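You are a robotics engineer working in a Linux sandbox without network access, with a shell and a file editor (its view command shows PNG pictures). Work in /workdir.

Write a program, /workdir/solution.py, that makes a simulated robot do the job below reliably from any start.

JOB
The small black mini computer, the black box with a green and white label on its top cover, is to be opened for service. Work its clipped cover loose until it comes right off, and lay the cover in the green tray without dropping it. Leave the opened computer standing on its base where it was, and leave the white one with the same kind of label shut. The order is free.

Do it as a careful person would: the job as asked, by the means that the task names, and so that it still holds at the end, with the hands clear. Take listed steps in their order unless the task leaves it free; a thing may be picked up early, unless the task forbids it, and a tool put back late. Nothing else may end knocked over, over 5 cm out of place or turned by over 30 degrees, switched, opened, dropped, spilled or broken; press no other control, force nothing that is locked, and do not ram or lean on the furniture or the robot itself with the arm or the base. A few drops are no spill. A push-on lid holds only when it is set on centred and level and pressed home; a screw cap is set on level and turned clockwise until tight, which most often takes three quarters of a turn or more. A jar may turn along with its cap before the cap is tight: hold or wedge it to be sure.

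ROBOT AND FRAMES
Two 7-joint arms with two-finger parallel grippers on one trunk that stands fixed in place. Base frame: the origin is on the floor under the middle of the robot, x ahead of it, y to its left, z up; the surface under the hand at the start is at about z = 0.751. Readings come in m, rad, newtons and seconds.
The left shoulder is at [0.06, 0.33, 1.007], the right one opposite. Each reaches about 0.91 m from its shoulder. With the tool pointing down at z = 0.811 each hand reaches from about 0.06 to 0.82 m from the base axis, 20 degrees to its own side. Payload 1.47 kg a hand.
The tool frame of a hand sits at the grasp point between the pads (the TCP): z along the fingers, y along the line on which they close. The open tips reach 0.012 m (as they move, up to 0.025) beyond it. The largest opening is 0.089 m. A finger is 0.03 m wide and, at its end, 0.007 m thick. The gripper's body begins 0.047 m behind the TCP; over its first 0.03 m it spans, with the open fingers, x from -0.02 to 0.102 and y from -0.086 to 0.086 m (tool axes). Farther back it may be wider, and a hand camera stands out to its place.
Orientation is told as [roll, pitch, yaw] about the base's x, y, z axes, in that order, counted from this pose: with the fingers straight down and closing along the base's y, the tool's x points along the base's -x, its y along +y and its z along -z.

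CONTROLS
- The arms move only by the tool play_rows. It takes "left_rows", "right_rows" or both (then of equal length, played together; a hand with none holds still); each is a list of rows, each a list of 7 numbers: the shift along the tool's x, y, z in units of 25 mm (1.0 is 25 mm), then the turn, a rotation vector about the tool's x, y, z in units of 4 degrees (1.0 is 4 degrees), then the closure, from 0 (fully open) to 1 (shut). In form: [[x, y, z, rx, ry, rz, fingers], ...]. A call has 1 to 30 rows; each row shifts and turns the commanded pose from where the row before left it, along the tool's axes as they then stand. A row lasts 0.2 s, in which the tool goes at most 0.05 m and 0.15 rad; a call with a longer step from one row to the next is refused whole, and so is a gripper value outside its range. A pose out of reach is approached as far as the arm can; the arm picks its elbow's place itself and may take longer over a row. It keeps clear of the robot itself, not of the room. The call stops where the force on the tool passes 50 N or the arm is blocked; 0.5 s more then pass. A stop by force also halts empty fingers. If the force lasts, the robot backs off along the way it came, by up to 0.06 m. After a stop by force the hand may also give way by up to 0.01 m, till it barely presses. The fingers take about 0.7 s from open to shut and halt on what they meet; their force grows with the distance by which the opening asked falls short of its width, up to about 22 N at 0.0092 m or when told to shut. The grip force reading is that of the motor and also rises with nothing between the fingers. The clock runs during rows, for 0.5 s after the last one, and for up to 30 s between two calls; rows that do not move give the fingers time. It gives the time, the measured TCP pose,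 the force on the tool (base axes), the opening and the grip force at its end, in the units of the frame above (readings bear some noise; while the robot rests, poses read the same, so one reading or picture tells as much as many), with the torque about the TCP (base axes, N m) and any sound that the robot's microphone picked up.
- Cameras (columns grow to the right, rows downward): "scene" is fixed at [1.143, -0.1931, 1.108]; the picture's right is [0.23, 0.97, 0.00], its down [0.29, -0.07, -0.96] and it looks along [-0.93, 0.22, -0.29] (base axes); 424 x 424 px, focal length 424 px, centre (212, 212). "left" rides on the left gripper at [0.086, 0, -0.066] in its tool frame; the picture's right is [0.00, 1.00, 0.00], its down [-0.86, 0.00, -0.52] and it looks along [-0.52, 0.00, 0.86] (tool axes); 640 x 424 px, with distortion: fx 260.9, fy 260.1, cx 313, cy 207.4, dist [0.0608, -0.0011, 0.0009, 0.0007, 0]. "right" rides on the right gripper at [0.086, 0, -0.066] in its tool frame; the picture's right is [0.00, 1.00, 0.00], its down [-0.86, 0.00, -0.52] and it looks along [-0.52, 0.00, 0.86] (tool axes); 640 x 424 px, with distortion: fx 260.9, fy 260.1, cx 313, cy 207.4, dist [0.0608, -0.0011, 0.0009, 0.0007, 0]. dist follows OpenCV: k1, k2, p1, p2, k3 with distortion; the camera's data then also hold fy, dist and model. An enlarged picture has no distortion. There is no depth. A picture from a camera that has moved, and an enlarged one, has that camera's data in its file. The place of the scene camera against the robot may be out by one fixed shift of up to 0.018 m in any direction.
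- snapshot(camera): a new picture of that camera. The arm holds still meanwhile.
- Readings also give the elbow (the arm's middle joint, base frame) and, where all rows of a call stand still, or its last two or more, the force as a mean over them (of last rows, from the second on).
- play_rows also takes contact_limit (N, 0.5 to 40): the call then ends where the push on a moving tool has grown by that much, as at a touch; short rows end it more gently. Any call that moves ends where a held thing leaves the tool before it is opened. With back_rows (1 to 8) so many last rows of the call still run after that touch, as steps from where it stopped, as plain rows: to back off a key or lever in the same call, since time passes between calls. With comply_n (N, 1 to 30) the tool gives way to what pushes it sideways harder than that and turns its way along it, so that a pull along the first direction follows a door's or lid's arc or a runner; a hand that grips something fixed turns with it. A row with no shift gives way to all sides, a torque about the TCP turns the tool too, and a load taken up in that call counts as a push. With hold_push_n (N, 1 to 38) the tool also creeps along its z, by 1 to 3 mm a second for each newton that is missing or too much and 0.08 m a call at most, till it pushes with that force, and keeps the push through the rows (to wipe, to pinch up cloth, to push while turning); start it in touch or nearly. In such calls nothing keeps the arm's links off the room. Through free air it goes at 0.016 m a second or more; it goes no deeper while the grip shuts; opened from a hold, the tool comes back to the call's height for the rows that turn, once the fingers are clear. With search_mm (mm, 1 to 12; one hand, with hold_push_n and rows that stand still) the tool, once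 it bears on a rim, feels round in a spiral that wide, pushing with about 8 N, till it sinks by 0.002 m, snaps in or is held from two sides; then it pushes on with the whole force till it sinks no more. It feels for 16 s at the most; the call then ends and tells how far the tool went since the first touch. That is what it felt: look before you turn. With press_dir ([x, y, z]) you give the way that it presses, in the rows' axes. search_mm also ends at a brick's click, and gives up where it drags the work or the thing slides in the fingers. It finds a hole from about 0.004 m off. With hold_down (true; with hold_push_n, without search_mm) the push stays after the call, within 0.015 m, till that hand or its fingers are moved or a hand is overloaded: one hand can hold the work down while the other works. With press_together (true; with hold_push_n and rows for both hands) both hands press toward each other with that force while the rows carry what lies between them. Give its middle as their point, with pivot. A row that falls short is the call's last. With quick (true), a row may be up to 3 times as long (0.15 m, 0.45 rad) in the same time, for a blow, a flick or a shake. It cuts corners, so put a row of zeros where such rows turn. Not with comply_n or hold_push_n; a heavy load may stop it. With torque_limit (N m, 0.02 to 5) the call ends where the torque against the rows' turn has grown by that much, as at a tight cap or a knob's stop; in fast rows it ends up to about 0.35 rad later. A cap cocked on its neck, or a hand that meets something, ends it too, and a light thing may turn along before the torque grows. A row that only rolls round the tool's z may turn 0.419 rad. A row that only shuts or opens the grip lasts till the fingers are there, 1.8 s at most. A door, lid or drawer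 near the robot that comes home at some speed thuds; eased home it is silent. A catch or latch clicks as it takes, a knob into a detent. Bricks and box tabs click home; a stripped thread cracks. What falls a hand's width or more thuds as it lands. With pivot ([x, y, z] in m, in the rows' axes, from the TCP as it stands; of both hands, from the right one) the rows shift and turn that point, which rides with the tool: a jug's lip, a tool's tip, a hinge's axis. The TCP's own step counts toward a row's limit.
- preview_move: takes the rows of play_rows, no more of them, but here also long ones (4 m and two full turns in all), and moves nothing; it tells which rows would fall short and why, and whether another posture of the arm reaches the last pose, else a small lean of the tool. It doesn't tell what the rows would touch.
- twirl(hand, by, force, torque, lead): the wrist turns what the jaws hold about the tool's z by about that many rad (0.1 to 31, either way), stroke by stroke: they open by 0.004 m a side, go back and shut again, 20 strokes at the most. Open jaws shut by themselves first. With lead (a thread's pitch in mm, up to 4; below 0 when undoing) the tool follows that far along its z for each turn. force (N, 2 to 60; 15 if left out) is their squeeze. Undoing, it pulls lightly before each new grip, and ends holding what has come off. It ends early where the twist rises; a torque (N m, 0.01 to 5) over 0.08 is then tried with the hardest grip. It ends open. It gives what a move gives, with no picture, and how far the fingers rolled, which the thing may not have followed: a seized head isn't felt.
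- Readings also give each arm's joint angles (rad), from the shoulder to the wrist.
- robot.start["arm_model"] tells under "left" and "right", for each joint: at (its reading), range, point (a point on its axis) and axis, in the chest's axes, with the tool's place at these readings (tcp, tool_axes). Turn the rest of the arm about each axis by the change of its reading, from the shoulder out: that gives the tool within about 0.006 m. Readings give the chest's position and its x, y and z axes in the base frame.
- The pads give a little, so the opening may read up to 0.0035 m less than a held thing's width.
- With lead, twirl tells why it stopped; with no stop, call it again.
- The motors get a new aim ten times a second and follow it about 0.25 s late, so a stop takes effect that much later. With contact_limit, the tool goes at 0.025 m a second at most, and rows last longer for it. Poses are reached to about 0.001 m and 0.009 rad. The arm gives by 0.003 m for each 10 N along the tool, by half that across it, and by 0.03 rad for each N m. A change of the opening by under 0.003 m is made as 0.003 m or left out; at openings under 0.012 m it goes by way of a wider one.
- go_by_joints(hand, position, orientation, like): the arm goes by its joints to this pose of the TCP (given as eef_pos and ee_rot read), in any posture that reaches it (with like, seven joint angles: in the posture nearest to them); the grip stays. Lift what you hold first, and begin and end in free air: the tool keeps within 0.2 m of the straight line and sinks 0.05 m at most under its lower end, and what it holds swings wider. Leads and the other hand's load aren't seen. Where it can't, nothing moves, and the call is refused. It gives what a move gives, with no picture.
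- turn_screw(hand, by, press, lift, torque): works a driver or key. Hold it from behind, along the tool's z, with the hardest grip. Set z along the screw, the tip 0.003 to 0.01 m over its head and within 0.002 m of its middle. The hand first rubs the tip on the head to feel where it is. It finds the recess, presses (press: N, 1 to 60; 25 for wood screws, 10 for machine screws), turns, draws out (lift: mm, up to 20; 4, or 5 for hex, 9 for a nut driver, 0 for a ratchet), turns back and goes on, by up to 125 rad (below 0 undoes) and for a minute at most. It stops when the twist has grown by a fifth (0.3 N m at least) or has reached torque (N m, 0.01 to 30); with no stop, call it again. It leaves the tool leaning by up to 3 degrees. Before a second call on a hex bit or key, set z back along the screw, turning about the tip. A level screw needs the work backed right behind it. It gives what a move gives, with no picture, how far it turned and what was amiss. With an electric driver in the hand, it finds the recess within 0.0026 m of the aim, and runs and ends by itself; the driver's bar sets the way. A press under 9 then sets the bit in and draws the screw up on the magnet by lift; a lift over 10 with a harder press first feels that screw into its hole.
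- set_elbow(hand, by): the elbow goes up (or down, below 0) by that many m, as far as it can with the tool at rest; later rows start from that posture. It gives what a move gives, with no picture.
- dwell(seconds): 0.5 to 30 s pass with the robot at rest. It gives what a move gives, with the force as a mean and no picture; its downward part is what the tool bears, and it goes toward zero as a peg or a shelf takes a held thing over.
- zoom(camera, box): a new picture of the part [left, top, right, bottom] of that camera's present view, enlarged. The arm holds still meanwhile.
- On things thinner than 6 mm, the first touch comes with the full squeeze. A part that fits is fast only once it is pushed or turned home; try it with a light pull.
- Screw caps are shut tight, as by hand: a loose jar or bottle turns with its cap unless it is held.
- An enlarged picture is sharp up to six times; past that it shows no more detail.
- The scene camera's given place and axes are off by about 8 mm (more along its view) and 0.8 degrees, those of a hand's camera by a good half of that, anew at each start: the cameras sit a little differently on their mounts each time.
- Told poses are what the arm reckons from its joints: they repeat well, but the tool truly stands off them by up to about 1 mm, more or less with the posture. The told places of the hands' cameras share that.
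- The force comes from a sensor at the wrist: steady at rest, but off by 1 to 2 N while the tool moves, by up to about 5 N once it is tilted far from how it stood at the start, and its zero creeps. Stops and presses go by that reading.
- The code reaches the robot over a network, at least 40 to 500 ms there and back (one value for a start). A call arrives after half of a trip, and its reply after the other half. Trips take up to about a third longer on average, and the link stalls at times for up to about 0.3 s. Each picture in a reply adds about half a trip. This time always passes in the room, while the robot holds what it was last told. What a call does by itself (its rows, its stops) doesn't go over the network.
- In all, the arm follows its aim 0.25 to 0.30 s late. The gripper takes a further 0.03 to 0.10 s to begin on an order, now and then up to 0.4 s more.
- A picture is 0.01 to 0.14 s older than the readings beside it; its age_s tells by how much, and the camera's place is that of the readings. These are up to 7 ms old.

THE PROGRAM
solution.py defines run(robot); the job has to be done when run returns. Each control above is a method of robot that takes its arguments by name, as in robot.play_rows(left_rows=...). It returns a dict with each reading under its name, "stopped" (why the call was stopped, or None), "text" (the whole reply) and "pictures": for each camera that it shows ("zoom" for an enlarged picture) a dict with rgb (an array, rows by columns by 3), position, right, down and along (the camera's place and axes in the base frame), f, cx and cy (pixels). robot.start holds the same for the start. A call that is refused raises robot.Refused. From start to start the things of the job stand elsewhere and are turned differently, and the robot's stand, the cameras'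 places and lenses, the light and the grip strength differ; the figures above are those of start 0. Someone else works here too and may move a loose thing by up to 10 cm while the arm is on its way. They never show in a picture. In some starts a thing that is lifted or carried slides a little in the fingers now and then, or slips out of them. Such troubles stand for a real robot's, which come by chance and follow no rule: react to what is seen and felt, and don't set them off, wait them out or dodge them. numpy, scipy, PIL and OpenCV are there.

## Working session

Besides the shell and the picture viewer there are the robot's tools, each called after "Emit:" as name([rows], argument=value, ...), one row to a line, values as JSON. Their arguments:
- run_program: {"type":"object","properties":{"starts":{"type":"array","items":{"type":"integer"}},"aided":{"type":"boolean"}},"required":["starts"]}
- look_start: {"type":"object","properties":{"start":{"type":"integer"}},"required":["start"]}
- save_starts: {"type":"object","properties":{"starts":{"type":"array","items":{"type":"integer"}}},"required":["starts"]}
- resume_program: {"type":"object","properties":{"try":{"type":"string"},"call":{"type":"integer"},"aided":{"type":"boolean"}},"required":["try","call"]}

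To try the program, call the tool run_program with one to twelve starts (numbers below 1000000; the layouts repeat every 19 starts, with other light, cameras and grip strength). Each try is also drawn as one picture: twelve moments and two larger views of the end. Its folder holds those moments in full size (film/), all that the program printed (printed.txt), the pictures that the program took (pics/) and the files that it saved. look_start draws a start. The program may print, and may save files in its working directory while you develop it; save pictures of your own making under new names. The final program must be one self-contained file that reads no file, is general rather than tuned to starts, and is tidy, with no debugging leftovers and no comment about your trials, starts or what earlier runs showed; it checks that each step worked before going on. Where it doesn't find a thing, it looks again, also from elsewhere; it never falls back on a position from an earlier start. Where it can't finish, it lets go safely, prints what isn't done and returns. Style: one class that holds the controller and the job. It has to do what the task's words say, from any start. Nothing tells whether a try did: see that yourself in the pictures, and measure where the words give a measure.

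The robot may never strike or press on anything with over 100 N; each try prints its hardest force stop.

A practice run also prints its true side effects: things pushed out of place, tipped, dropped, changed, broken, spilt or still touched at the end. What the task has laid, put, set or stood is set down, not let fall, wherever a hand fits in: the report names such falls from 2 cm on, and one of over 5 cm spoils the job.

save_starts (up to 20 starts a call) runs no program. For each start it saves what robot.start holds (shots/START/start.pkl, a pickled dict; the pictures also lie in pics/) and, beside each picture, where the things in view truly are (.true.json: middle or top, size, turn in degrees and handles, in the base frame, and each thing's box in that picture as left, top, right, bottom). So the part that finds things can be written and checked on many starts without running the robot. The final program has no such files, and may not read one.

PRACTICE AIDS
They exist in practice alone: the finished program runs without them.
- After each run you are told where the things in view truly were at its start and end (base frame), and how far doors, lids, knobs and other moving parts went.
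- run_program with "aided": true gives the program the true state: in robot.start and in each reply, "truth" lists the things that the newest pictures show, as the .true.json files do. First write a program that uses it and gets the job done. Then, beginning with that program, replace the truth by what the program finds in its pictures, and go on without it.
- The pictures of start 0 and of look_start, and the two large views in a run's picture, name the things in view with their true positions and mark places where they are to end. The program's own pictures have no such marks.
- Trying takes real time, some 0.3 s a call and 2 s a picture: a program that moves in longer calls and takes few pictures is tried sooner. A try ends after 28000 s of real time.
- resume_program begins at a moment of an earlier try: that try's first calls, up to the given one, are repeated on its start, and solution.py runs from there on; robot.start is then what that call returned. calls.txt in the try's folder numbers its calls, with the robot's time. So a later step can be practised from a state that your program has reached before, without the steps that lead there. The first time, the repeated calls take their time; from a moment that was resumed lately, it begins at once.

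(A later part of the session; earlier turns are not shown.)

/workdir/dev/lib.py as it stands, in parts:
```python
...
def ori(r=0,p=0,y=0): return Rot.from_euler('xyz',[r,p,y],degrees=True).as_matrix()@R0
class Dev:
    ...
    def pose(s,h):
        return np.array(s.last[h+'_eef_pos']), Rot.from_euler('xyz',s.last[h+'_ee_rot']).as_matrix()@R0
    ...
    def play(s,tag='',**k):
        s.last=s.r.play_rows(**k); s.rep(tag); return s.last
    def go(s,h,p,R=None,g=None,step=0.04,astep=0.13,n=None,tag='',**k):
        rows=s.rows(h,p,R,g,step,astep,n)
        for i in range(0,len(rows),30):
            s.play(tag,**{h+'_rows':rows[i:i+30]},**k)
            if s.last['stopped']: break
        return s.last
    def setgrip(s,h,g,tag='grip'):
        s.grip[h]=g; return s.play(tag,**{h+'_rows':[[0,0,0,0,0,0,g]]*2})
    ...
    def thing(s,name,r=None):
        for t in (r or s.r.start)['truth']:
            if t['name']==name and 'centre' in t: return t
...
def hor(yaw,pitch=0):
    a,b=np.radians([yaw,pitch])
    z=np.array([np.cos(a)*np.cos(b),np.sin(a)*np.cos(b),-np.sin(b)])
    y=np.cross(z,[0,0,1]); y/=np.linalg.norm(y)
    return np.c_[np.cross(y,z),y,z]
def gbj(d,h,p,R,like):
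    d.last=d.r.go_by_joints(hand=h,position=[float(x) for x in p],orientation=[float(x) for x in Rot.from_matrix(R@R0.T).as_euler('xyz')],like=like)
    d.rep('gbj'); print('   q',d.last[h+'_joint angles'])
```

View /workdir/dev/v.png

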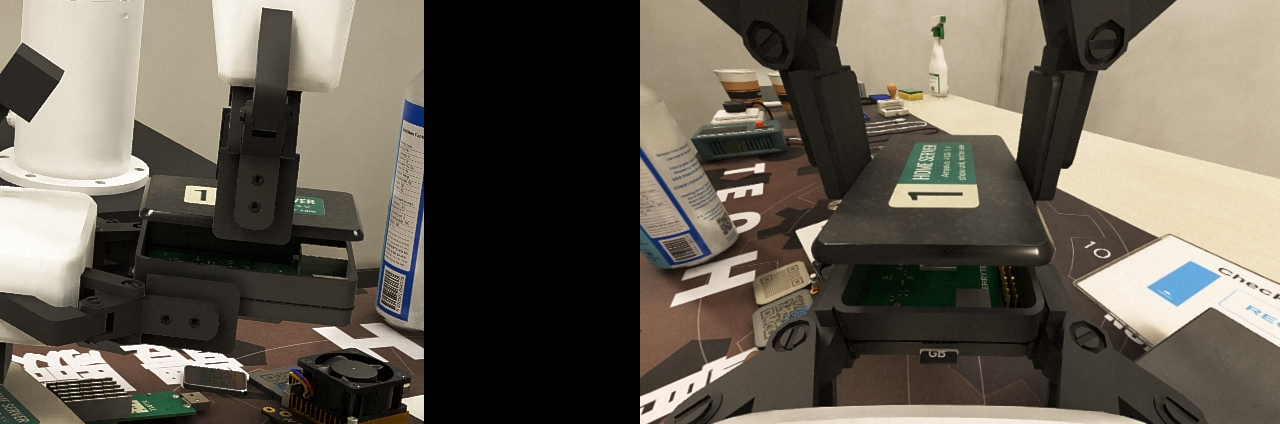

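```bash
cd /workdir; cat > dev/e5.py <<'E'
def run(robot):
    d=Dev(robot); d.rep=lambda tag='':None
    def st(tag):
        l=d.last; r=robot.snapshot(camera='scene'); T={t['name']:t for t in r['truth'] if 'centre' in t}
        print(tag,'t=%.0f'%l['time'],l['stopped'],'w',l['left_grip_width'],l['right_grip_width'],'Fz',l['left_force'][2],'L',l['left_eef_pos'],[(n[-4:],T[n]['centre'],T[n]['yaw'],T[n]['tilt']) for n in('black mini computer','black computer lid','green dice tray') if n in T],[x for x in l['text'].split('\n') if 'heard' in x])
        return T
    T=st('start')
    c=np.array(d.thing('black computer lid')['centre']); c[2]=0.778
    tr=np.array(d.thing('green dice tray')['centre'])
    p=d.pose('left')[0]; d.go('left',[p[0],p[1],1.05])
    gbj(d,'left',c+[0,0,0.25],ori(0,0,180),[0.3,0.1,0,1.7,0,1.3,0.3])
    Y=60; Rr=hor(Y); u=Rr[:,2]
    d.go('left',c+[0,0,0.05],ori(0,0,180),g=0.12)
    T=st('hover')
    if 'black computer lid' in T: c[:2]=T['black computer lid']['centre'][:2]
    y0=T['black computer lid']['yaw'] if 'black computer lid' in T else 0
    d.go('left',c+[0,0,0.05],ori(0,0,180+y0),g=0.12)
    top=c+[0,0,0.10]
    g=top-[0,0,0.009+0.003+0.015]-u*0.022
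    gbj(d,'right',g-u*0.12+[0,0,0.05],Rr,[0.67,0.74,-0.11,1.95,2.65,1.2,-2.87])
    d.go('right',g-u*0.12,Rr,g=0.0)
    d.go('left',c+[0,0,0.013],ori(0,0,180+y0),step=0.01,contact_limit=5)
    d.setgrip('left',0.5); st('grip')
    d.go('left',top+[0,0,0.013],ori(0,0,180+y0),step=0.015); st('lift')
    if d.last['left_grip_width']<0.06 or d.last['stopped']: return
    d.go('left',top+[0,0,0.013],ori(0,0,180+Y))
    d.go('right',g,Rr,step=0.01,contact_limit=5)
    d.setgrip('right',0.5); st('both')
    d.go('left',top+[0,0,0.035],ori(0,0,180+Y),step=0.002); T=st('pull')
    if 'green dice tray' in T: tr=np.array(T['green dice tray']['centre'])
    d.go('left',top+[0,0,0.12],ori(0,0,180+Y))
    print('done so far')
    d.go('right',g+[0,0.0,0],Rr)
    st('up')
    d.go('left',top+[0,0,0.12],ori(0,0,130))
    print(d.last['left_elbow'],d.last['right_elbow'])
    rows=d.rows('left',[tr[0],tr[1],0.90],ori(0,0,130)@Rot.from_euler('y',10,degrees=True).as_matrix())
    print(robot.preview_move(left_rows=rows[:30])['text'][-400:])
E
cat dev/lib.py dev/e5.py > solution.py
```

```text
(no output)
```

Emit:
run_program(starts=[18], aided=true)

```text
start 18: the program ran to its end; ended at 45 s after 24 calls; force stops 0; side effects: black computer was pushed out of place; black computer is still touched; black computer/cap is still touched; picture: runs/006_start18/film.png
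truly, at the start (base frame, m): black mini computer middle [0.682, 0.12, 0.762], turned 0.0 degrees; black computer lid middle [0.682, 0.12, 0.774], turned 0.0 degrees; green dice tray top [0.521, -0.251, 0.753], turned -16.0 degrees; water can cap middle [0.522, 0.351, 0.926], turned 21.0 degrees; water can middle [0.522, 0.351, 0.841], turned 21.0 degrees; small heat-tinted plate middle [0.577, 0.176, 0.753], turned -30.0 degrees; green dice tray middle [0.521, -0.251, 0.765], turned -106.0 degrees; blued backup plate middle [0.594, 0.216, 0.753], turned 8.0 degrees; green stick miner middle [0.604, 0.111, 0.759], turned 0.0 degrees; bare miner board fan middle [0.643, 0.213, 0.779], turned to 0.0 degrees (shut 0.0, open 360.0); square blank backup plate middle [0.592, 0.256, 0.753], turned 8.0 degrees; bare miner board middle [0.664, 0.214, 0.769], turned 13.0 degrees; white computer lid middle [0.63, 0.027, 0.774], turned 3.0 degrees; white mini computer middle [0.63, 0.027, 0.762], turned 3.0 degrees; white chip card middle [0.638, 0.302, 0.751], turned 9.0 degrees; bench dust brush middle [0.665, -0.25, 0.766], turned 90.0 degrees
truly, at the end (base frame, m): black mini computer middle [0.682, 0.12, 0.861], turned 61.0 degrees; black computer lid middle [0.682, 0.12, 0.979], turned -50.0 degrees; green dice tray top [0.521, -0.251, 0.753], turned -16.0 degrees; black server memory card middle [0.661, 0.083, 0.854], turned -29.0 degrees; white computer lid middle [0.63, 0.027, 0.774], turned 3.0 degrees; green stick miner middle [0.604, 0.111, 0.759], turned 0.0 degrees; white mini computer middle [0.63, 0.027, 0.762], turned 3.0 degrees; bare miner board fan middle [0.643, 0.213, 0.779], turned to 0.0 degrees (shut 0.0, open 360.0); bare miner board middle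 [0.664, 0.214, 0.769], turned 13.0 degrees; grey node computer middle [0.763, 0.008, 0.772], turned -2.0 degrees; small heat-tinted plate middle [0.577, 0.176, 0.753], turned -30.0 degrees; blued backup plate middle [0.594, 0.216, 0.753], turned 8.0 degrees; cased miner fan middle [0.739, 0.256, 0.784], turned to 0.0 degrees (shut 0.0, open 360.0); square blank backup plate middle [0.592, 0.256, 0.753], turned 8.0 degrees; cased miner middle [0.76, 0.262, 0.772], turned 15.0 degrees; white chip card middle [0.638, 0.302, 0.751], turned 9.0 degrees
truly, parts that move: bare miner board fan turns from 0 (shut) to 360 (open) degrees: 0 at the start, 0 to 0 on the way, 0 at the end; cased miner fan turns from 0 (shut) to 360 (open) degrees: 0 at the start, 0 to 0 on the way, 0 at the end
start t=0 None w 0.0889 0.0889 Fz 0.0 L [0.4339, 0.1623, 1.0212] [('uter', [0.682, 0.12, 0.762], 0.0, 0), (' lid', [0.682, 0.12, 0.774], 0.0, 0), ('tray', [0.521, -0.251, 0.765], -106.0, 0)] []
   q [0.335, 0.789, -0.024, 0.719, 0.017, 1.639, 0.319]
hover t=8 None w 0.078 0.0889 Fz 0.1 L [0.684, 0.1203, 0.8289] [('uter', [0.682, 0.12, 0.762], 0.0, 0), (' lid', [0.682, 0.12, 0.774], 0.0, 0)] []
   q [0.569, 0.536, -0.283, 2.133, 2.388, 1.297, -2.705]
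grip t=19 None w 0.064 0.0889 Fz 1.0 L [0.6823, 0.1202, 0.7919] [('uter', [0.682, 0.12, 0.762], 0.0, 0), (' lid', [0.682, 0.12, 0.774], 0.0, 0)] []
lift t=22 None w 0.064 0.0889 Fz -1.2 L [0.6813, 0.12, 0.8912] [('uter', [0.681, 0.12, 0.861], 0.0, 1), (' lid', [0.681, 0.12, 0.873], 0.0, 1)] []
both t=33 None w 0.064 0.0624 Fz 0.7 L [0.6829, 0.1198, 0.8915] [('uter', [0.682, 0.121, 0.861], 60.0, 0), (' lid', [0.683, 0.12, 0.873], 60.0, 0)] ['heard: pop']
pull t=37 None w 0.064 0.0624 Fz -0.4 L [0.6813, 0.1199, 0.913] [('uter', [0.682, 0.121, 0.861], 60.0, 0), (' lid', [0.681, 0.12, 0.895], 60.0, 0)] []
done so far
up t=40 None w 0.064 0.0624 Fz -0.3 L [0.6818, 0.1199, 0.9976] [('uter', [0.682, 0.12, 0.861], 61.0, 0), (' lid', [0.682, 0.12, 0.979], 60.0, 1)] []
[0.283, 0.263, 1.1929] [0.2758, -0.1889, 1.155]
left hand would fall short: row 6, 7, 8, 9, 10, 11 (row 6: the arm would meet the other arm; short by 0.034 m and 0.017 rad; no clear posture reaches the last pose from here)
```

```bash
cd /workdir; cat > dev/e6.py <<'E'
def run(robot):
    d=Dev(robot)
    def rep(tag=''):
        l=d.last; ex=[x[:150] for x in l['text'].split('\n') if not x.startswith(('left_','right_','time','chest')) and 'joints allow' not in x]
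        if ex: print('   !',tag,'t=%.0f'%l['time'],ex)
    d.rep=rep
    def st(tag):
        l=d.last; r=robot.snapshot(camera='scene'); T={t['name']:t for t in r['truth'] if 'centre' in t}
        print(tag,'t=%.0f'%l['time'],'w',l['left_grip_width'],l['right_grip_width'],'Fz',l['left_force'][2],'L',l['left_eef_pos'],[(n[-4:],T[n]['centre'],T[n]['yaw'],T[n]['tilt']) for n in('black mini computer','black computer lid','green dice tray') if n in T])
        return T
    def swing(a):
        p,R=d.pose('right'); S=np.array([0.06,-0.33,0]); n=int(abs(a)/2.5); rows=[]
        Q=Rot.from_euler('z',a/n,degrees=True).as_matrix()
        sh=R.T@(Q@(p-S)+S-p)/0.025; rv=np.degrees(Rot.from_matrix(R.T@Q@R).as_rotvec())/4
        d.play('swing',right_rows=[[*map(float,sh),*map(float,rv),d.grip['right']]]*n)
    T=st('start')
    c=np.array(d.thing('black computer lid')['centre']); c[2]=0.778
    tr=np.array(d.thing('green dice tray')['centre'])
    p=d.pose('left')[0]; d.go('left',[p[0],p[1],1.05])
    gbj(d,'left',c+[0,0,0.22],ori(0,0,180),[0.3,0.1,0,1.7,0,1.3,0.3])
    Y=60; Rr=hor(Y); u=Rr[:,2]
    d.go('left',c+[0,0,0.05],ori(0,0,180),g=0.12)
    T=st('hover')
    if 'black computer lid' in T: c[:2]=T['black computer lid']['centre'][:2]
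    y0=T['black computer lid']['yaw'] if 'black computer lid' in T else 0
    d.go('left',c+[0,0,0.05],ori(0,0,180+y0),g=0.12)
    top=c+[0,0,0.10]
    g=top-[0,0,0.009+0.003+0.015]-u*0.022
    gbj(d,'right',g-u*0.12+[0,0,0.05],Rr,[0.67,0.74,-0.11,1.95,2.65,1.2,-2.87])
    d.go('right',g-u*0.12,Rr,g=0.0)
    d.go('left',c+[0,0,0.013],ori(0,0,180+y0),step=0.01,contact_limit=5)
    d.setgrip('left',0.5); st('grip')
    d.go('left',top+[0,0,0.013],ori(0,0,180+y0),step=0.015); st('lift')
    if d.last['left_grip_width']<0.06 or d.last['stopped']: return
    d.go('left',top+[0,0,0.013],ori(0,0,180+Y))
    d.go('right',g,Rr,step=0.01,contact_limit=5)
    d.setgrip('right',0.5); st('both')
    d.go('left',top+[0,0,0.035],ori(0,0,180+Y),step=0.002); T=st('pull')
    if 'green dice tray' in T: tr=np.array(T['green dice tray']['centre'])
    d.go('left',top+[0,0,0.05],ori(0,0,180+Y))
    d.go('right',g-u*0.10,Rr)
    swing(-60); T=st('swung'); print(d.last['right_joint angles'],d.last['right_eef_pos'])
    if 'green dice tray' in T: tr=np.array(T['green dice tray']['centre'])
    Rt=ori(0,0,130)@Rot.from_euler('y',8,degrees=True).as_matrix()
    d.go('left',[tr[0]-0.005,tr[1]+0.005,0.86],Rt); st('over')
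    d.go('left',[tr[0]-0.005,tr[1]+0.005,0.80],Rt)
    d.go('left',[tr[0]-0.005,tr[1]+0.005,0.77],Rt,step=0.003,contact_limit=3)
    d.setgrip('left',0.2)
    d.go('left',[tr[0]-0.005,tr[1]+0.005,0.88],Rt); st('laid')
    d.go('left',top+[0,0,0.06],ori(0,0,180+Y),g=0.1)
    swing(60); d.go('right',g,Rr); st('back')
    d.go('left',top+u*0.015+[0,0,0.06],ori(0,0,180+Y))
    d.go('left',top+u*0.015+[0,0,0.003],ori(0,0,180+Y),step=0.005,contact_limit=4)
    d.setgrip('left',0.5); d.setgrip('right',0); st('taken')
    d.go('right',g-u*0.12,Rr)
    ax=ori(0,0,180+y0)[:,0]
    d.go('left',top+ax*0.015+[0,0,0.003],ori(0,0,180+y0))
    d.go('left',c+ax*0.015+[0,0,0.02],ori(0,0,180+y0),step=0.02)
    d.go('left',c+ax*0.015+[0,0,-0.005],ori(0,0,180+y0),step=0.003,contact_limit=3)
    d.setgrip('left',0.15)
    d.go('left',top+[0,0,0.05],ori(0,0,180+y0)); st('end')
E
cat dev/lib.py dev/e6.py > solution.py
```

```text
(no output)
```

Emit:
run_program(starts=[18], aided=true)

```text
start 18: the program ran to its end; ended at 96 s after 46 calls; force stops 0; side effects: none; picture: runs/007_start18/film.png
truly, at the start (base frame, m): black mini computer middle [0.682, 0.12, 0.762], turned 0.0 degrees; black computer lid middle [0.682, 0.12, 0.774], turned 0.0 degrees; green dice tray top [0.521, -0.251, 0.753], turned -16.0 degrees; water can cap middle [0.522, 0.351, 0.926], turned 21.0 degrees; water can middle [0.522, 0.351, 0.841], turned 21.0 degrees; small heat-tinted plate middle [0.577, 0.176, 0.753], turned -30.0 degrees; green dice tray middle [0.521, -0.251, 0.765], turned -106.0 degrees; blued backup plate middle [0.594, 0.216, 0.753], turned 8.0 degrees; green stick miner middle [0.604, 0.111, 0.759], turned 0.0 degrees; bare miner board fan middle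 [0.643, 0.213, 0.779], turned to 0.0 degrees (shut 0.0, open 360.0); square blank backup plate middle [0.592, 0.256, 0.753], turned 8.0 degrees; bare miner board middle [0.664, 0.214, 0.769], turned 13.0 degrees; white computer lid middle [0.63, 0.027, 0.774], turned 3.0 degrees; white mini computer middle [0.63, 0.027, 0.762], turned 3.0 degrees; white chip card middle [0.638, 0.302, 0.751], turned 9.0 degrees; bench dust brush middle [0.665, -0.25, 0.766], turned 90.0 degrees
truly, at the end (base frame, m): black mini computer middle [0.683, 0.119, 0.762], turned 0.0 degrees; black computer lid middle [0.518, -0.249, 0.757], turned -50.0 degrees; green dice tray top [0.521, -0.251, 0.753], turned -16.0 degrees; white computer lid middle [0.63, 0.027, 0.774], turned 3.0 degrees; white mini computer middle [0.63, 0.027, 0.762], turned 3.0 degrees; red server memory card middle [0.588, 0.025, 0.755], turned -87.0 degrees; green stick miner middle [0.604, 0.111, 0.759], turned 0.0 degrees; black server memory card middle [0.64, 0.12, 0.755], turned -90.0 degrees; grey node computer middle [0.763, 0.008, 0.772], turned -2.0 degrees; bare miner board fan middle [0.643, 0.213, 0.779], turned to 0.0 degrees (shut 0.0, open 360.0); bare miner board middle [0.664, 0.214, 0.769], turned 13.0 degrees; cased miner fan middle [0.739, 0.256, 0.784], turned to 0.0 degrees (shut 0.0, open 360.0); small heat-tinted plate middle [0.577, 0.176, 0.753], turned -30.0 degrees; blued backup plate middle [0.594, 0.216, 0.753], turned 8.0 degrees; spare backup plate middle [0.736, -0.161, 0.755], turned 4.0 degrees; cased miner middle [0.76, 0.262, 0.772], turned 15.0 degrees
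truly, parts that move: bare miner board fan turns from 0 (shut) to 360 (open) degrees: 0 at the start, 0 to 0 on the way, 0 at the end; cased miner fan turns from 0 (shut) to 360 (open) degrees: 0 at the start, 0 to 0 on the way, 0 at the end
start t=0 w 0.0889 0.0889 Fz 0.0 L [0.4339, 0.1623, 1.0212] [('uter', [0.682, 0.12, 0.762], 0.0, 0), (' lid', [0.682, 0.12, 0.774], 0.0, 0), ('tray', [0.521, -0.251, 0.765], -106.0, 0)]
   q [0.344, 0.724, -0.03, 0.915, 0.016, 1.503, 0.321]
hover t=9 w 0.078 0.0889 Fz 0.0 L [0.6828, 0.119, 0.828] [('uter', [0.682, 0.12, 0.762], 0.0, 0), (' lid', [0.682, 0.12, 0.774], 0.0, 0)]
   q [0.571, 0.536, -0.283, 2.133, 2.398, 1.293, -2.707]
grip t=21 w 0.064 0.0889 Fz 1.8 L [0.6816, 0.1207, 0.7915] [('uter', [0.682, 0.12, 0.762], 0.0, 0), (' lid', [0.682, 0.12, 0.774], 0.0, 0)]
lift t=24 w 0.064 0.0889 Fz -1.0 L [0.6816, 0.12, 0.8892] [('uter', [0.682, 0.12, 0.86], 0.0, 0), (' lid', [0.682, 0.12, 0.871], 0.0, 0)]
both t=34 w 0.064 0.0624 Fz -0.9 L [0.6819, 0.1199, 0.8912] [('uter', [0.682, 0.121, 0.862], 60.0, 0), (' lid', [0.682, 0.121, 0.873], 60.0, 0)]
   !  t=38 ['heard: pop']
pull t=38 w 0.064 0.0624 Fz -0.3 L [0.6818, 0.1199, 0.9137] [('uter', [0.682, 0.12, 0.862], 60.0, 0), (' lid', [0.682, 0.121, 0.895], 60.0, 0)]
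swung t=48 w 0.064 0.0624 Fz 0.0 L [0.6819, 0.1205, 0.9274] [('uter', [0.663, -0.642, 0.862], 0.0, 0), (' lid', [0.682, 0.121, 0.91], 60.0, 0)]
[-0.124, 0.812, -0.623, 2.059, 2.615, 1.482, -2.58] [0.6398, -0.642, 0.85]
over t=52 w 0.064 0.0624 Fz -0.1 L [0.5175, -0.2472, 0.8603] [('uter', [0.663, -0.642, 0.861], 0.0, 0), (' lid', [0.519, -0.25, 0.842], -50.0, 9), ('tray', [0.521, -0.251, 0.765], -106.0, 0)]
   !  t=57 ["stopped in row 10 (left hand): the force on the tool changed by as much as was asked; the commanded pose now lies on the row's line, as far along as t"]
laid t=60 w 0.071 0.0624 Fz -0.1 L [0.5155, -0.2462, 0.879] [('uter', [0.663, -0.642, 0.861], 0.0, 0), (' lid', [0.518, -0.249, 0.757], -50.0, 0), ('tray', [0.521, -0.251, 0.765], -106.0, 0)]
back t=73 w 0.0796 0.0624 Fz 0.1 L [0.682, 0.1192, 0.9411] [('uter', [0.683, 0.121, 0.862], 60.0, 0), (' lid', [0.518, -0.249, 0.757], -50.0, 0)]
taken t=81 w 0.0624 0.0885 Fz 0.1 L [0.6899, 0.1332, 0.882] [('uter', [0.682, 0.121, 0.861], 60.0, 0), (' lid', [0.518, -0.249, 0.757], -50.0, 0)]
   !  t=91 ["stopped in row 8 (left hand): the force on the tool changed by as much as was asked; the commanded pose now lies on the row's line, as far along as th"]
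end t=95 w 0.0757 0.0885 Fz -0.5 L [0.6816, 0.12, 0.9268] [('uter', [0.683, 0.119, 0.762], 0.0, 0), (' lid', [0.518, -0.249, 0.757], -50.0, 0)]
```

```bash
cd /workdir; (echo "import sys; sys.stdout=open('log.txt','w',buffering=1)"; cat dev/lib.py dev/e6.py) > solution.py
```

```text
(no output)
```

Emit:
run_program(starts=[2,3,4,5,6,7,8,9], aided=true)

```text
start 2: the program ran to its end; ended at 83 s after 46 calls; force stops 0; side effects: none; picture: runs/008_start2/film.png
truly, at the start (base frame, m): black mini computer middle [0.632, 0.17, 0.762], turned 0.0 degrees; black computer lid middle [0.632, 0.17, 0.774], turned 0.0 degrees; green dice tray top [0.476, -0.162, 0.753], turned -9.0 degrees; water can cap middle [0.472, 0.401, 0.926], turned 21.0 degrees; green dice tray middle [0.476, -0.162, 0.765], turned -99.0 degrees; bench dust brush middle [0.615, -0.2, 0.766], turned 90.0 degrees; red server memory card middle [0.538, 0.075, 0.755], turned -87.0 degrees; white computer lid middle [0.58, 0.077, 0.774], turned 3.0 degrees; water can middle [0.472, 0.401, 0.841], turned 21.0 degrees; node power button middle [0.654, 0.008, 0.771], slid to -0.0 (shut 0.0, open 0.001); white mini computer middle [0.58, 0.077, 0.762], turned 3.0 degrees; spare backup plate middle [0.686, -0.111, 0.755], turned 4.0 degrees; spare backup plate middle [0.686, -0.159, 0.755], turned 0.0 degrees; small heat-tinted plate middle [0.527, 0.226, 0.753], turned -30.0 degrees; green stick miner middle [0.554, 0.161, 0.759], turned 0.0 degrees; blued backup plate middle [0.544, 0.266, 0.753], turned 8.0 degrees
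truly, at the end (base frame, m): black mini computer middle [0.631, 0.169, 0.762], turned 0.0 degrees; black computer lid middle [0.473, -0.16, 0.757], turned -50.0 degrees; green dice tray top [0.476, -0.162, 0.753], turned -9.0 degrees; white computer lid middle [0.58, 0.077, 0.774], turned 3.0 degrees; white mini computer middle [0.58, 0.077, 0.762], turned 3.0 degrees; red server memory card middle [0.538, 0.075, 0.755], turned -87.0 degrees; node power button middle [0.654, 0.008, 0.771], slid to -0.0 (shut 0.0, open 0.001); green stick miner middle [0.554, 0.161, 0.759], turned 0.0 degrees; black server memory card middle [0.588, 0.169, 0.755], turned -90.0 degrees; grey node computer middle [0.713, 0.058, 0.772], turned -2.0 degrees; bare miner board fan middle [0.593, 0.263, 0.779], turned to 0.0 degrees (shut 0.0, open 360.0); bare miner board middle [0.614, 0.263, 0.769], turned 13.0 degrees; cased miner fan middle [0.689, 0.306, 0.784], turned to 0.0 degrees (shut 0.0, open 360.0); small heat-tinted plate middle [0.527, 0.226, 0.753], turned -30.0 degrees; blued backup plate middle [0.544, 0.266, 0.753], turned 8.0 degrees; spare backup plate middle [0.686, -0.111, 0.755], turned 4.0 degrees
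truly, parts that move: node power button slides from 0 (shut) to 1 (open) mm: -0 at the start, -0 to -0 on the way, -0 at the end; bare miner board fan turns from 0 (shut) to 360 (open) degrees: 0 at the start, 0 to 0 on the way, 0 at the end; cased miner fan turns from 0 (shut) to 360 (open) degrees: 0 at the start, 0 to 0 on the way, 0 at the end

start 3: the program ran to its end; ended at 99 s after 46 calls; force stops 0; side effects: none; picture: runs/008_start3/film.png
truly, at the start (base frame, m): black mini computer middle [0.683, 0.219, 0.762], turned 0.0 degrees; black computer lid middle [0.683, 0.219, 0.774], turned 0.0 degrees; green dice tray top [0.53, -0.148, 0.753], turned -136.0 degrees; water can cap middle [0.523, 0.451, 0.926], turned 21.0 degrees; green dice tray middle [0.53, -0.148, 0.765], turned 134.0 degrees; water can middle [0.523, 0.451, 0.841], turned 21.0 degrees; bench dust brush middle [0.665, -0.15, 0.766], turned 90.0 degrees; small heat-tinted plate middle [0.577, 0.276, 0.753], turned -30.0 degrees; green stick miner middle [0.604, 0.211, 0.759], turned 0.0 degrees; white computer lid middle [0.63, 0.127, 0.774], turned 3.0 degrees; blued backup plate middle [0.594, 0.315, 0.753], turned 8.0 degrees; bare miner board fan middle [0.643, 0.313, 0.779], turned to 0.0 degrees (shut 0.0, open 360.0); square blank backup plate middle [0.592, 0.356, 0.753], turned 8.0 degrees; white mini computer middle [0.63, 0.127, 0.762], turned 3.0 degrees; bare miner board middle [0.664, 0.313, 0.769], turned 13.0 degrees; spare backup plate middle [0.736, -0.109, 0.755], turned 0.0 degrees
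truly, at the end (base frame, m): black mini computer middle [0.681, 0.219, 0.762], turned 0.0 degrees; black computer lid middle [0.527, -0.145, 0.757], turned -50.0 degrees; green dice tray top [0.53, -0.148, 0.753], turned -136.0 degrees; white computer lid middle [0.63, 0.127, 0.774], turned 3.0 degrees; white mini computer middle [0.63, 0.127, 0.762], turned 3.0 degrees; red server memory card middle [0.588, 0.124, 0.755], turned -87.0 degrees; green stick miner middle [0.604, 0.211, 0.759], turned 0.0 degrees; black server memory card middle [0.639, 0.219, 0.755], turned -90.0 degrees; grey node computer middle [0.763, 0.107, 0.772], turned -2.0 degrees; bare miner board fan middle [0.643, 0.313, 0.779], turned to 0.0 degrees (shut 0.0, open 360.0); bare miner board middle [0.664, 0.313, 0.769], turned 13.0 degrees; cased miner fan middle [0.739, 0.355, 0.784], turned to 0.0 degrees (shut 0.0, open 360.0); small heat-tinted plate middle [0.577, 0.276, 0.753], turned -30.0 degrees; blued backup plate middle [0.594, 0.315, 0.753], turned 8.0 degrees; cased miner middle [0.76, 0.362, 0.772], turned 15.0 degrees; square blank backup plate middle [0.592, 0.356, 0.753], turned 8.0 degrees
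truly, parts that move: bare miner board fan turns from 0 (shut) to 360 (open) degrees: 0 at the start, 0 to 0 on the way, 0 at the end; cased miner fan turns from 0 (shut) to 360 (open) degrees: 0 at the start, 0 to 0 on the way, 0 at the end

start 4: the program ran to its end; ended at 90 s after 46 calls; force stops 0; side effects: none; picture: runs/008_start4/film.png
truly, at the start (base frame, m): black mini computer middle [0.583, 0.169, 0.762], turned 0.0 degrees; black computer lid middle [0.583, 0.169, 0.774], turned 0.0 degrees; green dice tray top [0.422, -0.161, 0.753], turned 159.0 degrees; water can cap middle [0.423, 0.401, 0.926], turned 21.0 degrees; water can middle [0.423, 0.401, 0.841], turned 21.0 degrees; green dice tray middle [0.422, -0.161, 0.765], turned 69.0 degrees; bare miner board fan middle [0.543, 0.263, 0.779], turned to 0.0 degrees (shut 0.0, open 360.0); small heat-tinted plate middle [0.477, 0.226, 0.753], turned -30.0 degrees; blued backup plate middle [0.494, 0.265, 0.753], turned 8.0 degrees; square blank backup plate middle [0.492, 0.306, 0.753], turned 8.0 degrees; bare miner board middle [0.564, 0.263, 0.769], turned 13.0 degrees; bench dust brush middle [0.565, -0.2, 0.766], turned 90.0 degrees; green stick miner middle [0.504, 0.161, 0.759], turned 0.0 degrees; black server memory card middle [0.54, 0.169, 0.755], turned -90.0 degrees; white chip card middle [0.538, 0.352, 0.751], turned 9.0 degrees; cased miner fan middle [0.639, 0.305, 0.784], turned to 0.0 degrees (shut 0.0, open 360.0)
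truly, at the end (base frame, m): black mini computer middle [0.582, 0.169, 0.762], turned 0.0 degrees; black computer lid middle [0.418, -0.158, 0.757], turned -50.0 degrees; green dice tray top [0.422, -0.161, 0.753], turned 159.0 degrees; white computer lid middle [0.53, 0.077, 0.774], turned 3.0 degrees; white mini computer middle [0.53, 0.077, 0.762], turned 3.0 degrees; red server memory card middle [0.488, 0.074, 0.755], turned -87.0 degrees; green stick miner middle [0.504, 0.161, 0.759], turned 0.0 degrees; black server memory card middle [0.539, 0.169, 0.755], turned -90.0 degrees; grey node computer middle [0.663, 0.057, 0.772], turned -2.0 degrees; bare miner board fan middle [0.543, 0.263, 0.779], turned to 0.0 degrees (shut 0.0, open 360.0); bare miner board middle [0.564, 0.263, 0.769], turned 13.0 degrees; cased miner fan middle [0.639, 0.305, 0.784], turned to 0.0 degrees (shut 0.0, open 360.0); small heat-tinted plate middle [0.477, 0.226, 0.753], turned -30.0 degrees; blued backup plate middle [0.494, 0.265, 0.753], turned 8.0 degrees; spare backup plate middle [0.636, -0.111, 0.755], turned 4.0 degrees; cased miner middle [0.66, 0.312, 0.772], turned 15.0 degrees
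truly, parts that move: bare miner board fan turns from 0 (shut) to 360 (open) degrees: 0 at the start, 0 to 0 on the way, 0 at the end; cased miner fan turns from 0 (shut) to 360 (open) degrees: 0 at the start, 0 to 0 on the way, 0 at the end; node power button slides from 0 (shut) to 1 (open) mm: -0 at the start, -0 to -0 on the way, -0 at the end

start 5: the program ran to its end; ended at 104 s after 46 calls; force stops 0; side effects: none; picture: runs/008_start5/film.png
truly, at the start (base frame, m): black mini computer middle [0.632, 0.22, 0.762], turned 0.0 degrees; black computer lid middle [0.632, 0.22, 0.774], turned 0.0 degrees; green dice tray top [0.479, -0.155, 0.753], turned 117.0 degrees; bench dust brush middle [0.615, -0.15, 0.766], turned 90.0 degrees; water can cap middle [0.472, 0.451, 0.926], turned 21.0 degrees; green dice tray middle [0.479, -0.155, 0.765], turned 27.0 degrees; spare backup plate middle [0.686, -0.109, 0.755], turned 0.0 degrees; spare washer middle [0.679, -0.184, 0.754], turned 51.0 degrees; spare backup plate middle [0.686, -0.061, 0.755], turned 4.0 degrees; grey plate tray middle [0.71, -0.085, 0.757], turned 0.0 degrees; spare washer middle [0.679, -0.216, 0.754], turned 0.0 degrees; spare washer middle [0.71, -0.184, 0.754], turned 68.0 degrees; small heat-tinted plate middle [0.527, 0.276, 0.753], turned -30.0 degrees; yellow washer tray middle [0.71, -0.2, 0.757], turned 0.0 degrees; spare backup plate middle [0.734, -0.109, 0.755], turned 2.0 degrees; water can middle [0.472, 0.451, 0.841], turned 21.0 degrees
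truly, at the end (base frame, m): black mini computer middle [0.631, 0.219, 0.762], turned 0.0 degrees; black computer lid middle [0.476, -0.153, 0.757], turned -50.0 degrees; white computer lid middle [0.58, 0.127, 0.774], turned 3.0 degrees; white mini computer middle [0.58, 0.127, 0.762], turned 3.0 degrees; red server memory card middle [0.538, 0.125, 0.755], turned -87.0 degrees; green stick miner middle [0.554, 0.211, 0.759], turned 0.0 degrees; black server memory card middle [0.589, 0.219, 0.755], turned -90.0 degrees; grey node computer middle [0.713, 0.108, 0.772], turned -2.0 degrees; bare miner board fan middle [0.593, 0.313, 0.779], turned to 0.0 degrees (shut 0.0, open 360.0); bare miner board middle [0.614, 0.313, 0.769], turned 13.0 degrees; cased miner fan middle [0.689, 0.356, 0.784], turned to 0.0 degrees (shut 0.0, open 360.0); small heat-tinted plate middle [0.527, 0.276, 0.753], turned -30.0 degrees; blued backup plate middle [0.544, 0.316, 0.753], turned 8.0 degrees; spare backup plate middle [0.686, -0.061, 0.755], turned 4.0 degrees; cased miner middle [0.71, 0.362, 0.772], turned 15.0 degrees; square blank backup plate middle [0.542, 0.356, 0.753], turned 8.0 degrees
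truly, parts that move: bare miner board fan turns from 0 (shut) to 360 (open) degrees: 0 at the start, 0 to 0 on the way, 0 at the end; cased miner fan turns from 0 (shut) to 360 (open) degrees: 0 at the start, 0 to 0 on the way, 0 at the end; node power button slides from 0 (shut) to 1 (open) mm: -0 at the start, -0 to -0 on the way, -0 at the end

start 6: the program ran to its end; ended at 85 s after 46 calls; force stops 0; side effects: none; picture: runs/008_start6/film.png
truly, at the start (base frame, m): black mini computer middle [0.632, 0.12, 0.762], turned 0.0 degrees; black computer lid middle [0.632, 0.12, 0.774], turned 0.0 degrees; green dice tray top [0.472, -0.229, 0.753], turned 19.0 degrees; water can cap middle [0.472, 0.351, 0.926], turned 21.0 degrees; bench dust brush middle [0.615, -0.25, 0.766], turned 90.0 degrees; green dice tray middle [0.472, -0.229, 0.765], turned -71.0 degrees; spare backup plate middle [0.686, -0.161, 0.755], turned 4.0 degrees; spare backup plate middle [0.686, -0.209, 0.755], turned 0.0 degrees; grey plate tray middle [0.71, -0.185, 0.757], turned 0.0 degrees; node power button middle [0.654, -0.042, 0.771], slid to -0.0 (shut 0.0, open 0.001); water can middle [0.472, 0.351, 0.841], turned 21.0 degrees; spare washer middle [0.679, -0.284, 0.754], turned 51.0 degrees; spare backup plate middle [0.734, -0.209, 0.755], turned 2.0 degrees; spare washer middle [0.679, -0.316, 0.754], turned 0.0 degrees; spare washer middle [0.71, -0.284, 0.754], turned 68.0 degrees; yellow washer tray middle [0.71, -0.3, 0.757], turned 0.0 degrees
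truly, at the end (base frame, m): black mini computer middle [0.634, 0.12, 0.762], turned 0.0 degrees; black computer lid middle [0.469, -0.227, 0.757], turned -50.0 degrees; green dice tray top [0.472, -0.23, 0.753], turned 19.0 degrees; white computer lid middle [0.58, 0.027, 0.774], turned 3.0 degrees; white mini computer middle [0.58, 0.027, 0.762], turned 3.0 degrees; red server memory card middle [0.538, 0.025, 0.755], turned -87.0 degrees; green stick miner middle [0.554, 0.111, 0.759], turned 0.0 degrees; black server memory card middle [0.591, 0.12, 0.755], turned -90.0 degrees; grey node computer middle [0.713, 0.008, 0.772], turned -2.0 degrees; bare miner board fan middle [0.593, 0.213, 0.779], turned to 0.0 degrees (shut 0.0, open 360.0); bare miner board middle [0.614, 0.213, 0.769], turned 13.0 degrees; cased miner fan middle [0.689, 0.256, 0.784], turned to 0.0 degrees (shut 0.0, open 360.0); small heat-tinted plate middle [0.527, 0.176, 0.753], turned -30.0 degrees; blued backup plate middle [0.544, 0.216, 0.753], turned 8.0 degrees; spare backup plate middle [0.686, -0.161, 0.755], turned 4.0 degrees; cased miner middle [0.71, 0.262, 0.772], turned 15.0 degrees
truly, parts that move: node power button slides from 0 (shut) to 1 (open) mm: -0 at the start, -0 to -0 on the way, -0 at the end; bare miner board fan turns from 0 (shut) to 360 (open) degrees: 0 at the start, 0 to 0 on the way, 0 at the end; cased miner fan turns from 0 (shut) to 360 (open) degrees: 0 at the start, 0 to 0 on the way, 0 at the end

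start 7: the program ran to its end; ended at 98 s after 46 calls; force stops 0; side effects: none; picture: runs/008_start7/film.png
truly, at the start (base frame, m): black mini computer middle [0.682, 0.17, 0.762], turned 0.0 degrees; black computer lid middle [0.682, 0.17, 0.774], turned 0.0 degrees; green dice tray top [0.536, -0.21, 0.753], turned 96.0 degrees; water can cap middle [0.522, 0.401, 0.926], turned 21.0 degrees; green dice tray middle [0.536, -0.21, 0.765], turned 6.0 degrees; water can middle [0.522, 0.401, 0.841], turned 21.0 degrees; bench dust brush middle [0.665, -0.2, 0.766], turned 90.0 degrees; small heat-tinted plate middle [0.577, 0.226, 0.753], turned -30.0 degrees; blued backup plate middle [0.594, 0.266, 0.753], turned 8.0 degrees; green stick miner middle [0.604, 0.161, 0.759], turned 0.0 degrees; square blank backup plate middle [0.592, 0.306, 0.753], turned 8.0 degrees; bare miner board fan middle [0.643, 0.263, 0.779], turned to 0.0 degrees (shut 0.0, open 360.0); bare miner board middle [0.664, 0.264, 0.769], turned 13.0 degrees; white computer lid middle [0.63, 0.077, 0.774], turned 3.0 degrees; spare backup plate middle [0.736, -0.159, 0.755], turned 0.0 degrees; spare backup plate middle [0.736, -0.111, 0.755], turned 4.0 degrees
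truly, at the end (base frame, m): black mini computer middle [0.681, 0.17, 0.762], turned 0.0 degrees; black computer lid middle [0.533, -0.207, 0.757], turned -50.0 degrees; green dice tray top [0.536, -0.21, 0.753], turned 95.0 degrees; white computer lid middle [0.63, 0.077, 0.774], turned 3.0 degrees; white mini computer middle [0.63, 0.077, 0.762], turned 3.0 degrees; red server memory card middle [0.588, 0.075, 0.755], turned -87.0 degrees; green stick miner middle [0.604, 0.161, 0.759], turned 0.0 degrees; black server memory card middle [0.638, 0.17, 0.755], turned -90.0 degrees; grey node computer middle [0.763, 0.058, 0.772], turned -2.0 degrees; bare miner board fan middle [0.643, 0.263, 0.779], turned to 0.0 degrees (shut 0.0, open 360.0); bare miner board middle [0.664, 0.264, 0.769], turned 13.0 degrees; cased miner fan middle [0.739, 0.306, 0.784], turned to 0.0 degrees (shut 0.0, open 360.0); small heat-tinted plate middle [0.577, 0.226, 0.753], turned -30.0 degrees; blued backup plate middle [0.594, 0.266, 0.753], turned 8.0 degrees; spare backup plate middle [0.736, -0.111, 0.755], turned 4.0 degrees; cased miner middle [0.76, 0.312, 0.772], turned 15.0 degrees
truly, parts that move: bare miner board fan turns from 0 (shut) to 360 (open) degrees: 0 at the start, 0 to 0 on the way, 0 at the end; cased miner fan turns from 0 (shut) to 360 (open) degrees: 0 at the start, 0 to 0 on the way, 0 at the end

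start 8: the program ran to its end; ended at 93 s after 46 calls; force stops 0; side effects: none; picture: runs/008_start8/film.png
truly, at the start (base frame, m): black mini computer middle [0.632, 0.22, 0.762], turned 0.0 degrees; black computer lid middle [0.632, 0.22, 0.774], turned 0.0 degrees; green dice tray top [0.499, -0.178, 0.753], turned 176.0 degrees; water can cap middle [0.472, 0.451, 0.926], turned 21.0 degrees; water can middle [0.472, 0.451, 0.841], turned 21.0 degrees; green dice tray middle [0.499, -0.178, 0.765], turned 86.0 degrees; bare miner board fan middle [0.593, 0.313, 0.779], turned to 0.0 degrees (shut 0.0, open 360.0); bench dust brush middle [0.615, -0.15, 0.766], turned 90.0 degrees; small heat-tinted plate middle [0.527, 0.276, 0.753], turned -30.0 degrees; blued backup plate middle [0.544, 0.316, 0.753], turned 8.0 degrees; square blank backup plate middle [0.542, 0.356, 0.753], turned 8.0 degrees; bare miner board middle [0.614, 0.313, 0.769], turned 13.0 degrees; green stick miner middle [0.554, 0.211, 0.759], turned 0.0 degrees; white chip card middle [0.588, 0.402, 0.751], turned 9.0 degrees; red server memory card middle [0.538, 0.125, 0.755], turned -87.0 degrees; white computer lid middle [0.58, 0.127, 0.774], turned 3.0 degrees
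truly, at the end (base frame, m): black mini computer middle [0.633, 0.219, 0.762], turned 0.0 degrees; black computer lid middle [0.497, -0.177, 0.757], turned -50.0 degrees; green dice tray top [0.499, -0.178, 0.753], turned 176.0 degrees; white computer lid middle [0.58, 0.127, 0.774], turned 3.0 degrees; white mini computer middle [0.58, 0.127, 0.762], turned 3.0 degrees; red server memory card middle [0.538, 0.125, 0.755], turned -87.0 degrees; green stick miner middle [0.554, 0.211, 0.759], turned 0.0 degrees; black server memory card middle [0.591, 0.219, 0.755], turned -90.0 degrees; grey node computer middle [0.713, 0.108, 0.772], turned -2.0 degrees; bare miner board fan middle [0.593, 0.313, 0.779], turned to 0.0 degrees (shut 0.0, open 360.0); bare miner board middle [0.614, 0.313, 0.769], turned 13.0 degrees; cased miner fan middle [0.689, 0.356, 0.784], turned to 0.0 degrees (shut 0.0, open 360.0); small heat-tinted plate middle [0.527, 0.276, 0.753], turned -30.0 degrees; blued backup plate middle [0.544, 0.316, 0.753], turned 8.0 degrees; spare backup plate middle [0.686, -0.061, 0.755], turned 4.0 degrees; cased miner middle [0.71, 0.362, 0.772], turned 15.0 degrees
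truly, parts that move: bare miner board fan turns from 0 (shut) to 360 (open) degrees: 0 at the start, 0 to 0 on the way, 0 at the end; node power button slides from 0 (shut) to 1 (open) mm: -0 at the start, -0 to -0 on the way, -0 at the end; cased miner fan turns from 0 (shut) to 360 (open) degrees: 0 at the start, 0 to 0 on the way, 0 at the end

start 9: the program ran to its end; ended at 86 s after 46 calls; force stops 0; side effects: none; picture: runs/008_start9/film.png
truly, at the start (base frame, m): black mini computer middle [0.632, 0.12, 0.762], turned 0.0 degrees; black computer lid middle [0.632, 0.12, 0.774], turned 0.0 degrees; green dice tray top [0.477, -0.24, 0.753], turned 121.0 degrees; water can cap middle [0.472, 0.351, 0.926], turned 21.0 degrees; water can middle [0.472, 0.351, 0.841], turned 21.0 degrees; small heat-tinted plate middle [0.527, 0.176, 0.753], turned -30.0 degrees; green dice tray middle [0.477, -0.24, 0.765], turned 31.0 degrees; blued backup plate middle [0.544, 0.216, 0.753], turned 8.0 degrees; square blank backup plate middle [0.542, 0.256, 0.753], turned 8.0 degrees; bare miner board fan middle [0.593, 0.213, 0.779], turned to 0.0 degrees (shut 0.0, open 360.0); bare miner board middle [0.614, 0.213, 0.769], turned 13.0 degrees; green stick miner middle [0.554, 0.111, 0.759], turned 0.0 degrees; white chip card middle [0.588, 0.302, 0.751], turned 9.0 degrees; white computer lid middle [0.58, 0.027, 0.774], turned 3.0 degrees; bench dust brush middle [0.615, -0.25, 0.766], turned 90.0 degrees; white mini computer middle [0.58, 0.027, 0.762], turned 3.0 degrees
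truly, at the end (base frame, m): black mini computer middle [0.633, 0.119, 0.762], turned 0.0 degrees; black computer lid middle [0.474, -0.239, 0.757], turned -50.0 degrees; green dice tray top [0.477, -0.24, 0.753], turned 121.0 degrees; white computer lid middle [0.58, 0.027, 0.774], turned 3.0 degrees; white mini computer middle [0.58, 0.027, 0.762], turned 3.0 degrees; red server memory card middle [0.538, 0.025, 0.755], turned -87.0 degrees; green stick miner middle [0.554, 0.111, 0.759], turned 0.0 degrees; black server memory card middle [0.59, 0.119, 0.755], turned -90.0 degrees; grey node computer middle [0.713, 0.008, 0.772], turned -2.0 degrees; bare miner board fan middle [0.593, 0.213, 0.779], turned to 0.0 degrees (shut 0.0, open 360.0); bare miner board middle [0.614, 0.213, 0.769], turned 13.0 degrees; cased miner fan middle [0.689, 0.256, 0.784], turned to 0.0 degrees (shut 0.0, open 360.0); small heat-tinted plate middle [0.527, 0.176, 0.753], turned -30.0 degrees; blued backup plate middle [0.544, 0.216, 0.753], turned 8.0 degrees; spare backup plate middle [0.686, -0.161, 0.755], turned 4.0 degrees; cased miner middle [0.71, 0.262, 0.772], turned 15.0 degrees
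truly, parts that move: bare miner board fan turns from 0 (shut) to 360 (open) degrees: 0 at the start, 0 to 0 on the way, 0 at the end; cased miner fan turns from 0 (shut) to 360 (open) degrees: 0 at the start, 0 to 0 on the way, 0 at the end
```

```bash
cd /workdir; for s in 2 3 4 5 6 7 8 9; do echo "== $s"; grep -E '^   !' runs/008_start$s/log.txt | grep -v 'changed by as much' | cut -c1-120;  grep -E '^(lift|swung|over|back)' runs/008_start$s/log.txt | sed -e 's/Fz.*\] \[(/(/' | cut -c1-130 | sed -n '1p;3p'; done
```

```text
== 2
   !  t=32 ['heard: pop']
lift t=19 w 0.0639 0.0887 ('uter', [0.633, 0.17, 0.861], 0.0, 0), (' lid', [0.633, 0.17, 0.873], 0.0, 0)]
over t=44 w 0.0639 0.0626 ('uter', [0.683, -0.575, 0.86], 0.0, 1), (' lid', [0.474, -0.16, 0.843], -50.0, 9), ('tray', [0.476, -0.
== 3
   !  t=40 ['heard: pop']
lift t=24 w 0.0641 0.0889 ('uter', [0.682, 0.219, 0.862], 0.0, 1), (' lid', [0.682, 0.219, 0.874], 0.0, 1)]
over t=55 w 0.0641 0.0623 ('uter', [0.749, -0.596, 0.863], 0.0, 0), (' lid', [0.526, -0.143, 0.843], -50.0, 9), ('tray', [0.53, -0
== 4
   !  t=37 ['heard: pop']
lift t=23 w 0.064 0.0888 ('uter', [0.583, 0.17, 0.862], 0.0, 0), (' lid', [0.583, 0.17, 0.874], 0.0, 0)]
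over t=50 w 0.064 0.0624 ('uter', [0.652, -0.534, 0.863], 0.0, 0), (' lid', [0.418, -0.158, 0.843], -50.0, 8), ('tray', [0.422, -0
== 5
   !  t=41 ['heard: pop']
lift t=25 w 0.064 0.0888 ('uter', [0.633, 0.22, 0.86], 0.0, 1), (' lid', [0.634, 0.22, 0.872], 0.0, 1)]
over t=57 w 0.064 0.0624 ('uter', [0.723, -0.549, 0.86], 0.0, 0), (' lid', [0.475, -0.152, 0.841], -50.0, 8), ('tray', [0.479, -0.
== 6
   !  t=33 ['heard: pop']
lift t=20 w 0.0638 0.0889 ('uter', [0.633, 0.12, 0.862], 0.0, 0), (' lid', [0.632, 0.12, 0.874], 0.0, 0)]
over t=45 w 0.0638 0.0623 ('uter', [0.637, -0.599, 0.865], 0.0, 1), (' lid', [0.468, -0.226, 0.843], -50.0, 8), ('tray', [0.472, -
== 7
   !  t=38 ['heard: pop']
lift t=23 w 0.064 0.0888 ('uter', [0.681, 0.171, 0.861], 1.0, 0), (' lid', [0.681, 0.171, 0.872], 1.0, 0)]
over t=52 w 0.064 0.0624 ('uter', [0.704, -0.618, 0.862], 0.0, 0), (' lid', [0.534, -0.207, 0.841], -49.0, 8), ('tray', [0.536, -0
== 8
   ! grip t=33 ['heard: pop']
lift t=22 w 0.0638 0.0889 ('uter', [0.634, 0.22, 0.862], 0.0, 1), (' lid', [0.634, 0.22, 0.874], 0.0, 1)]
over t=51 w 0.0638 0.0623 ('uter', [0.719, -0.55, 0.862], 0.0, 1), (' lid', [0.496, -0.175, 0.844], -50.0, 9), ('tray', [0.499, -0
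== 9
   !  t=34 ['heard: pop']
lift t=20 w 0.0639 0.0888 ('uter', [0.633, 0.119, 0.863], 0.0, 0), (' lid', [0.633, 0.119, 0.874], 0.0, 0)]
over t=46 w 0.0639 0.0624 ('uter', [0.638, -0.599, 0.861], 0.0, 0), (' lid', [0.474, -0.238, 0.844], -50.0, 8), ('tray', [0.477, -
```

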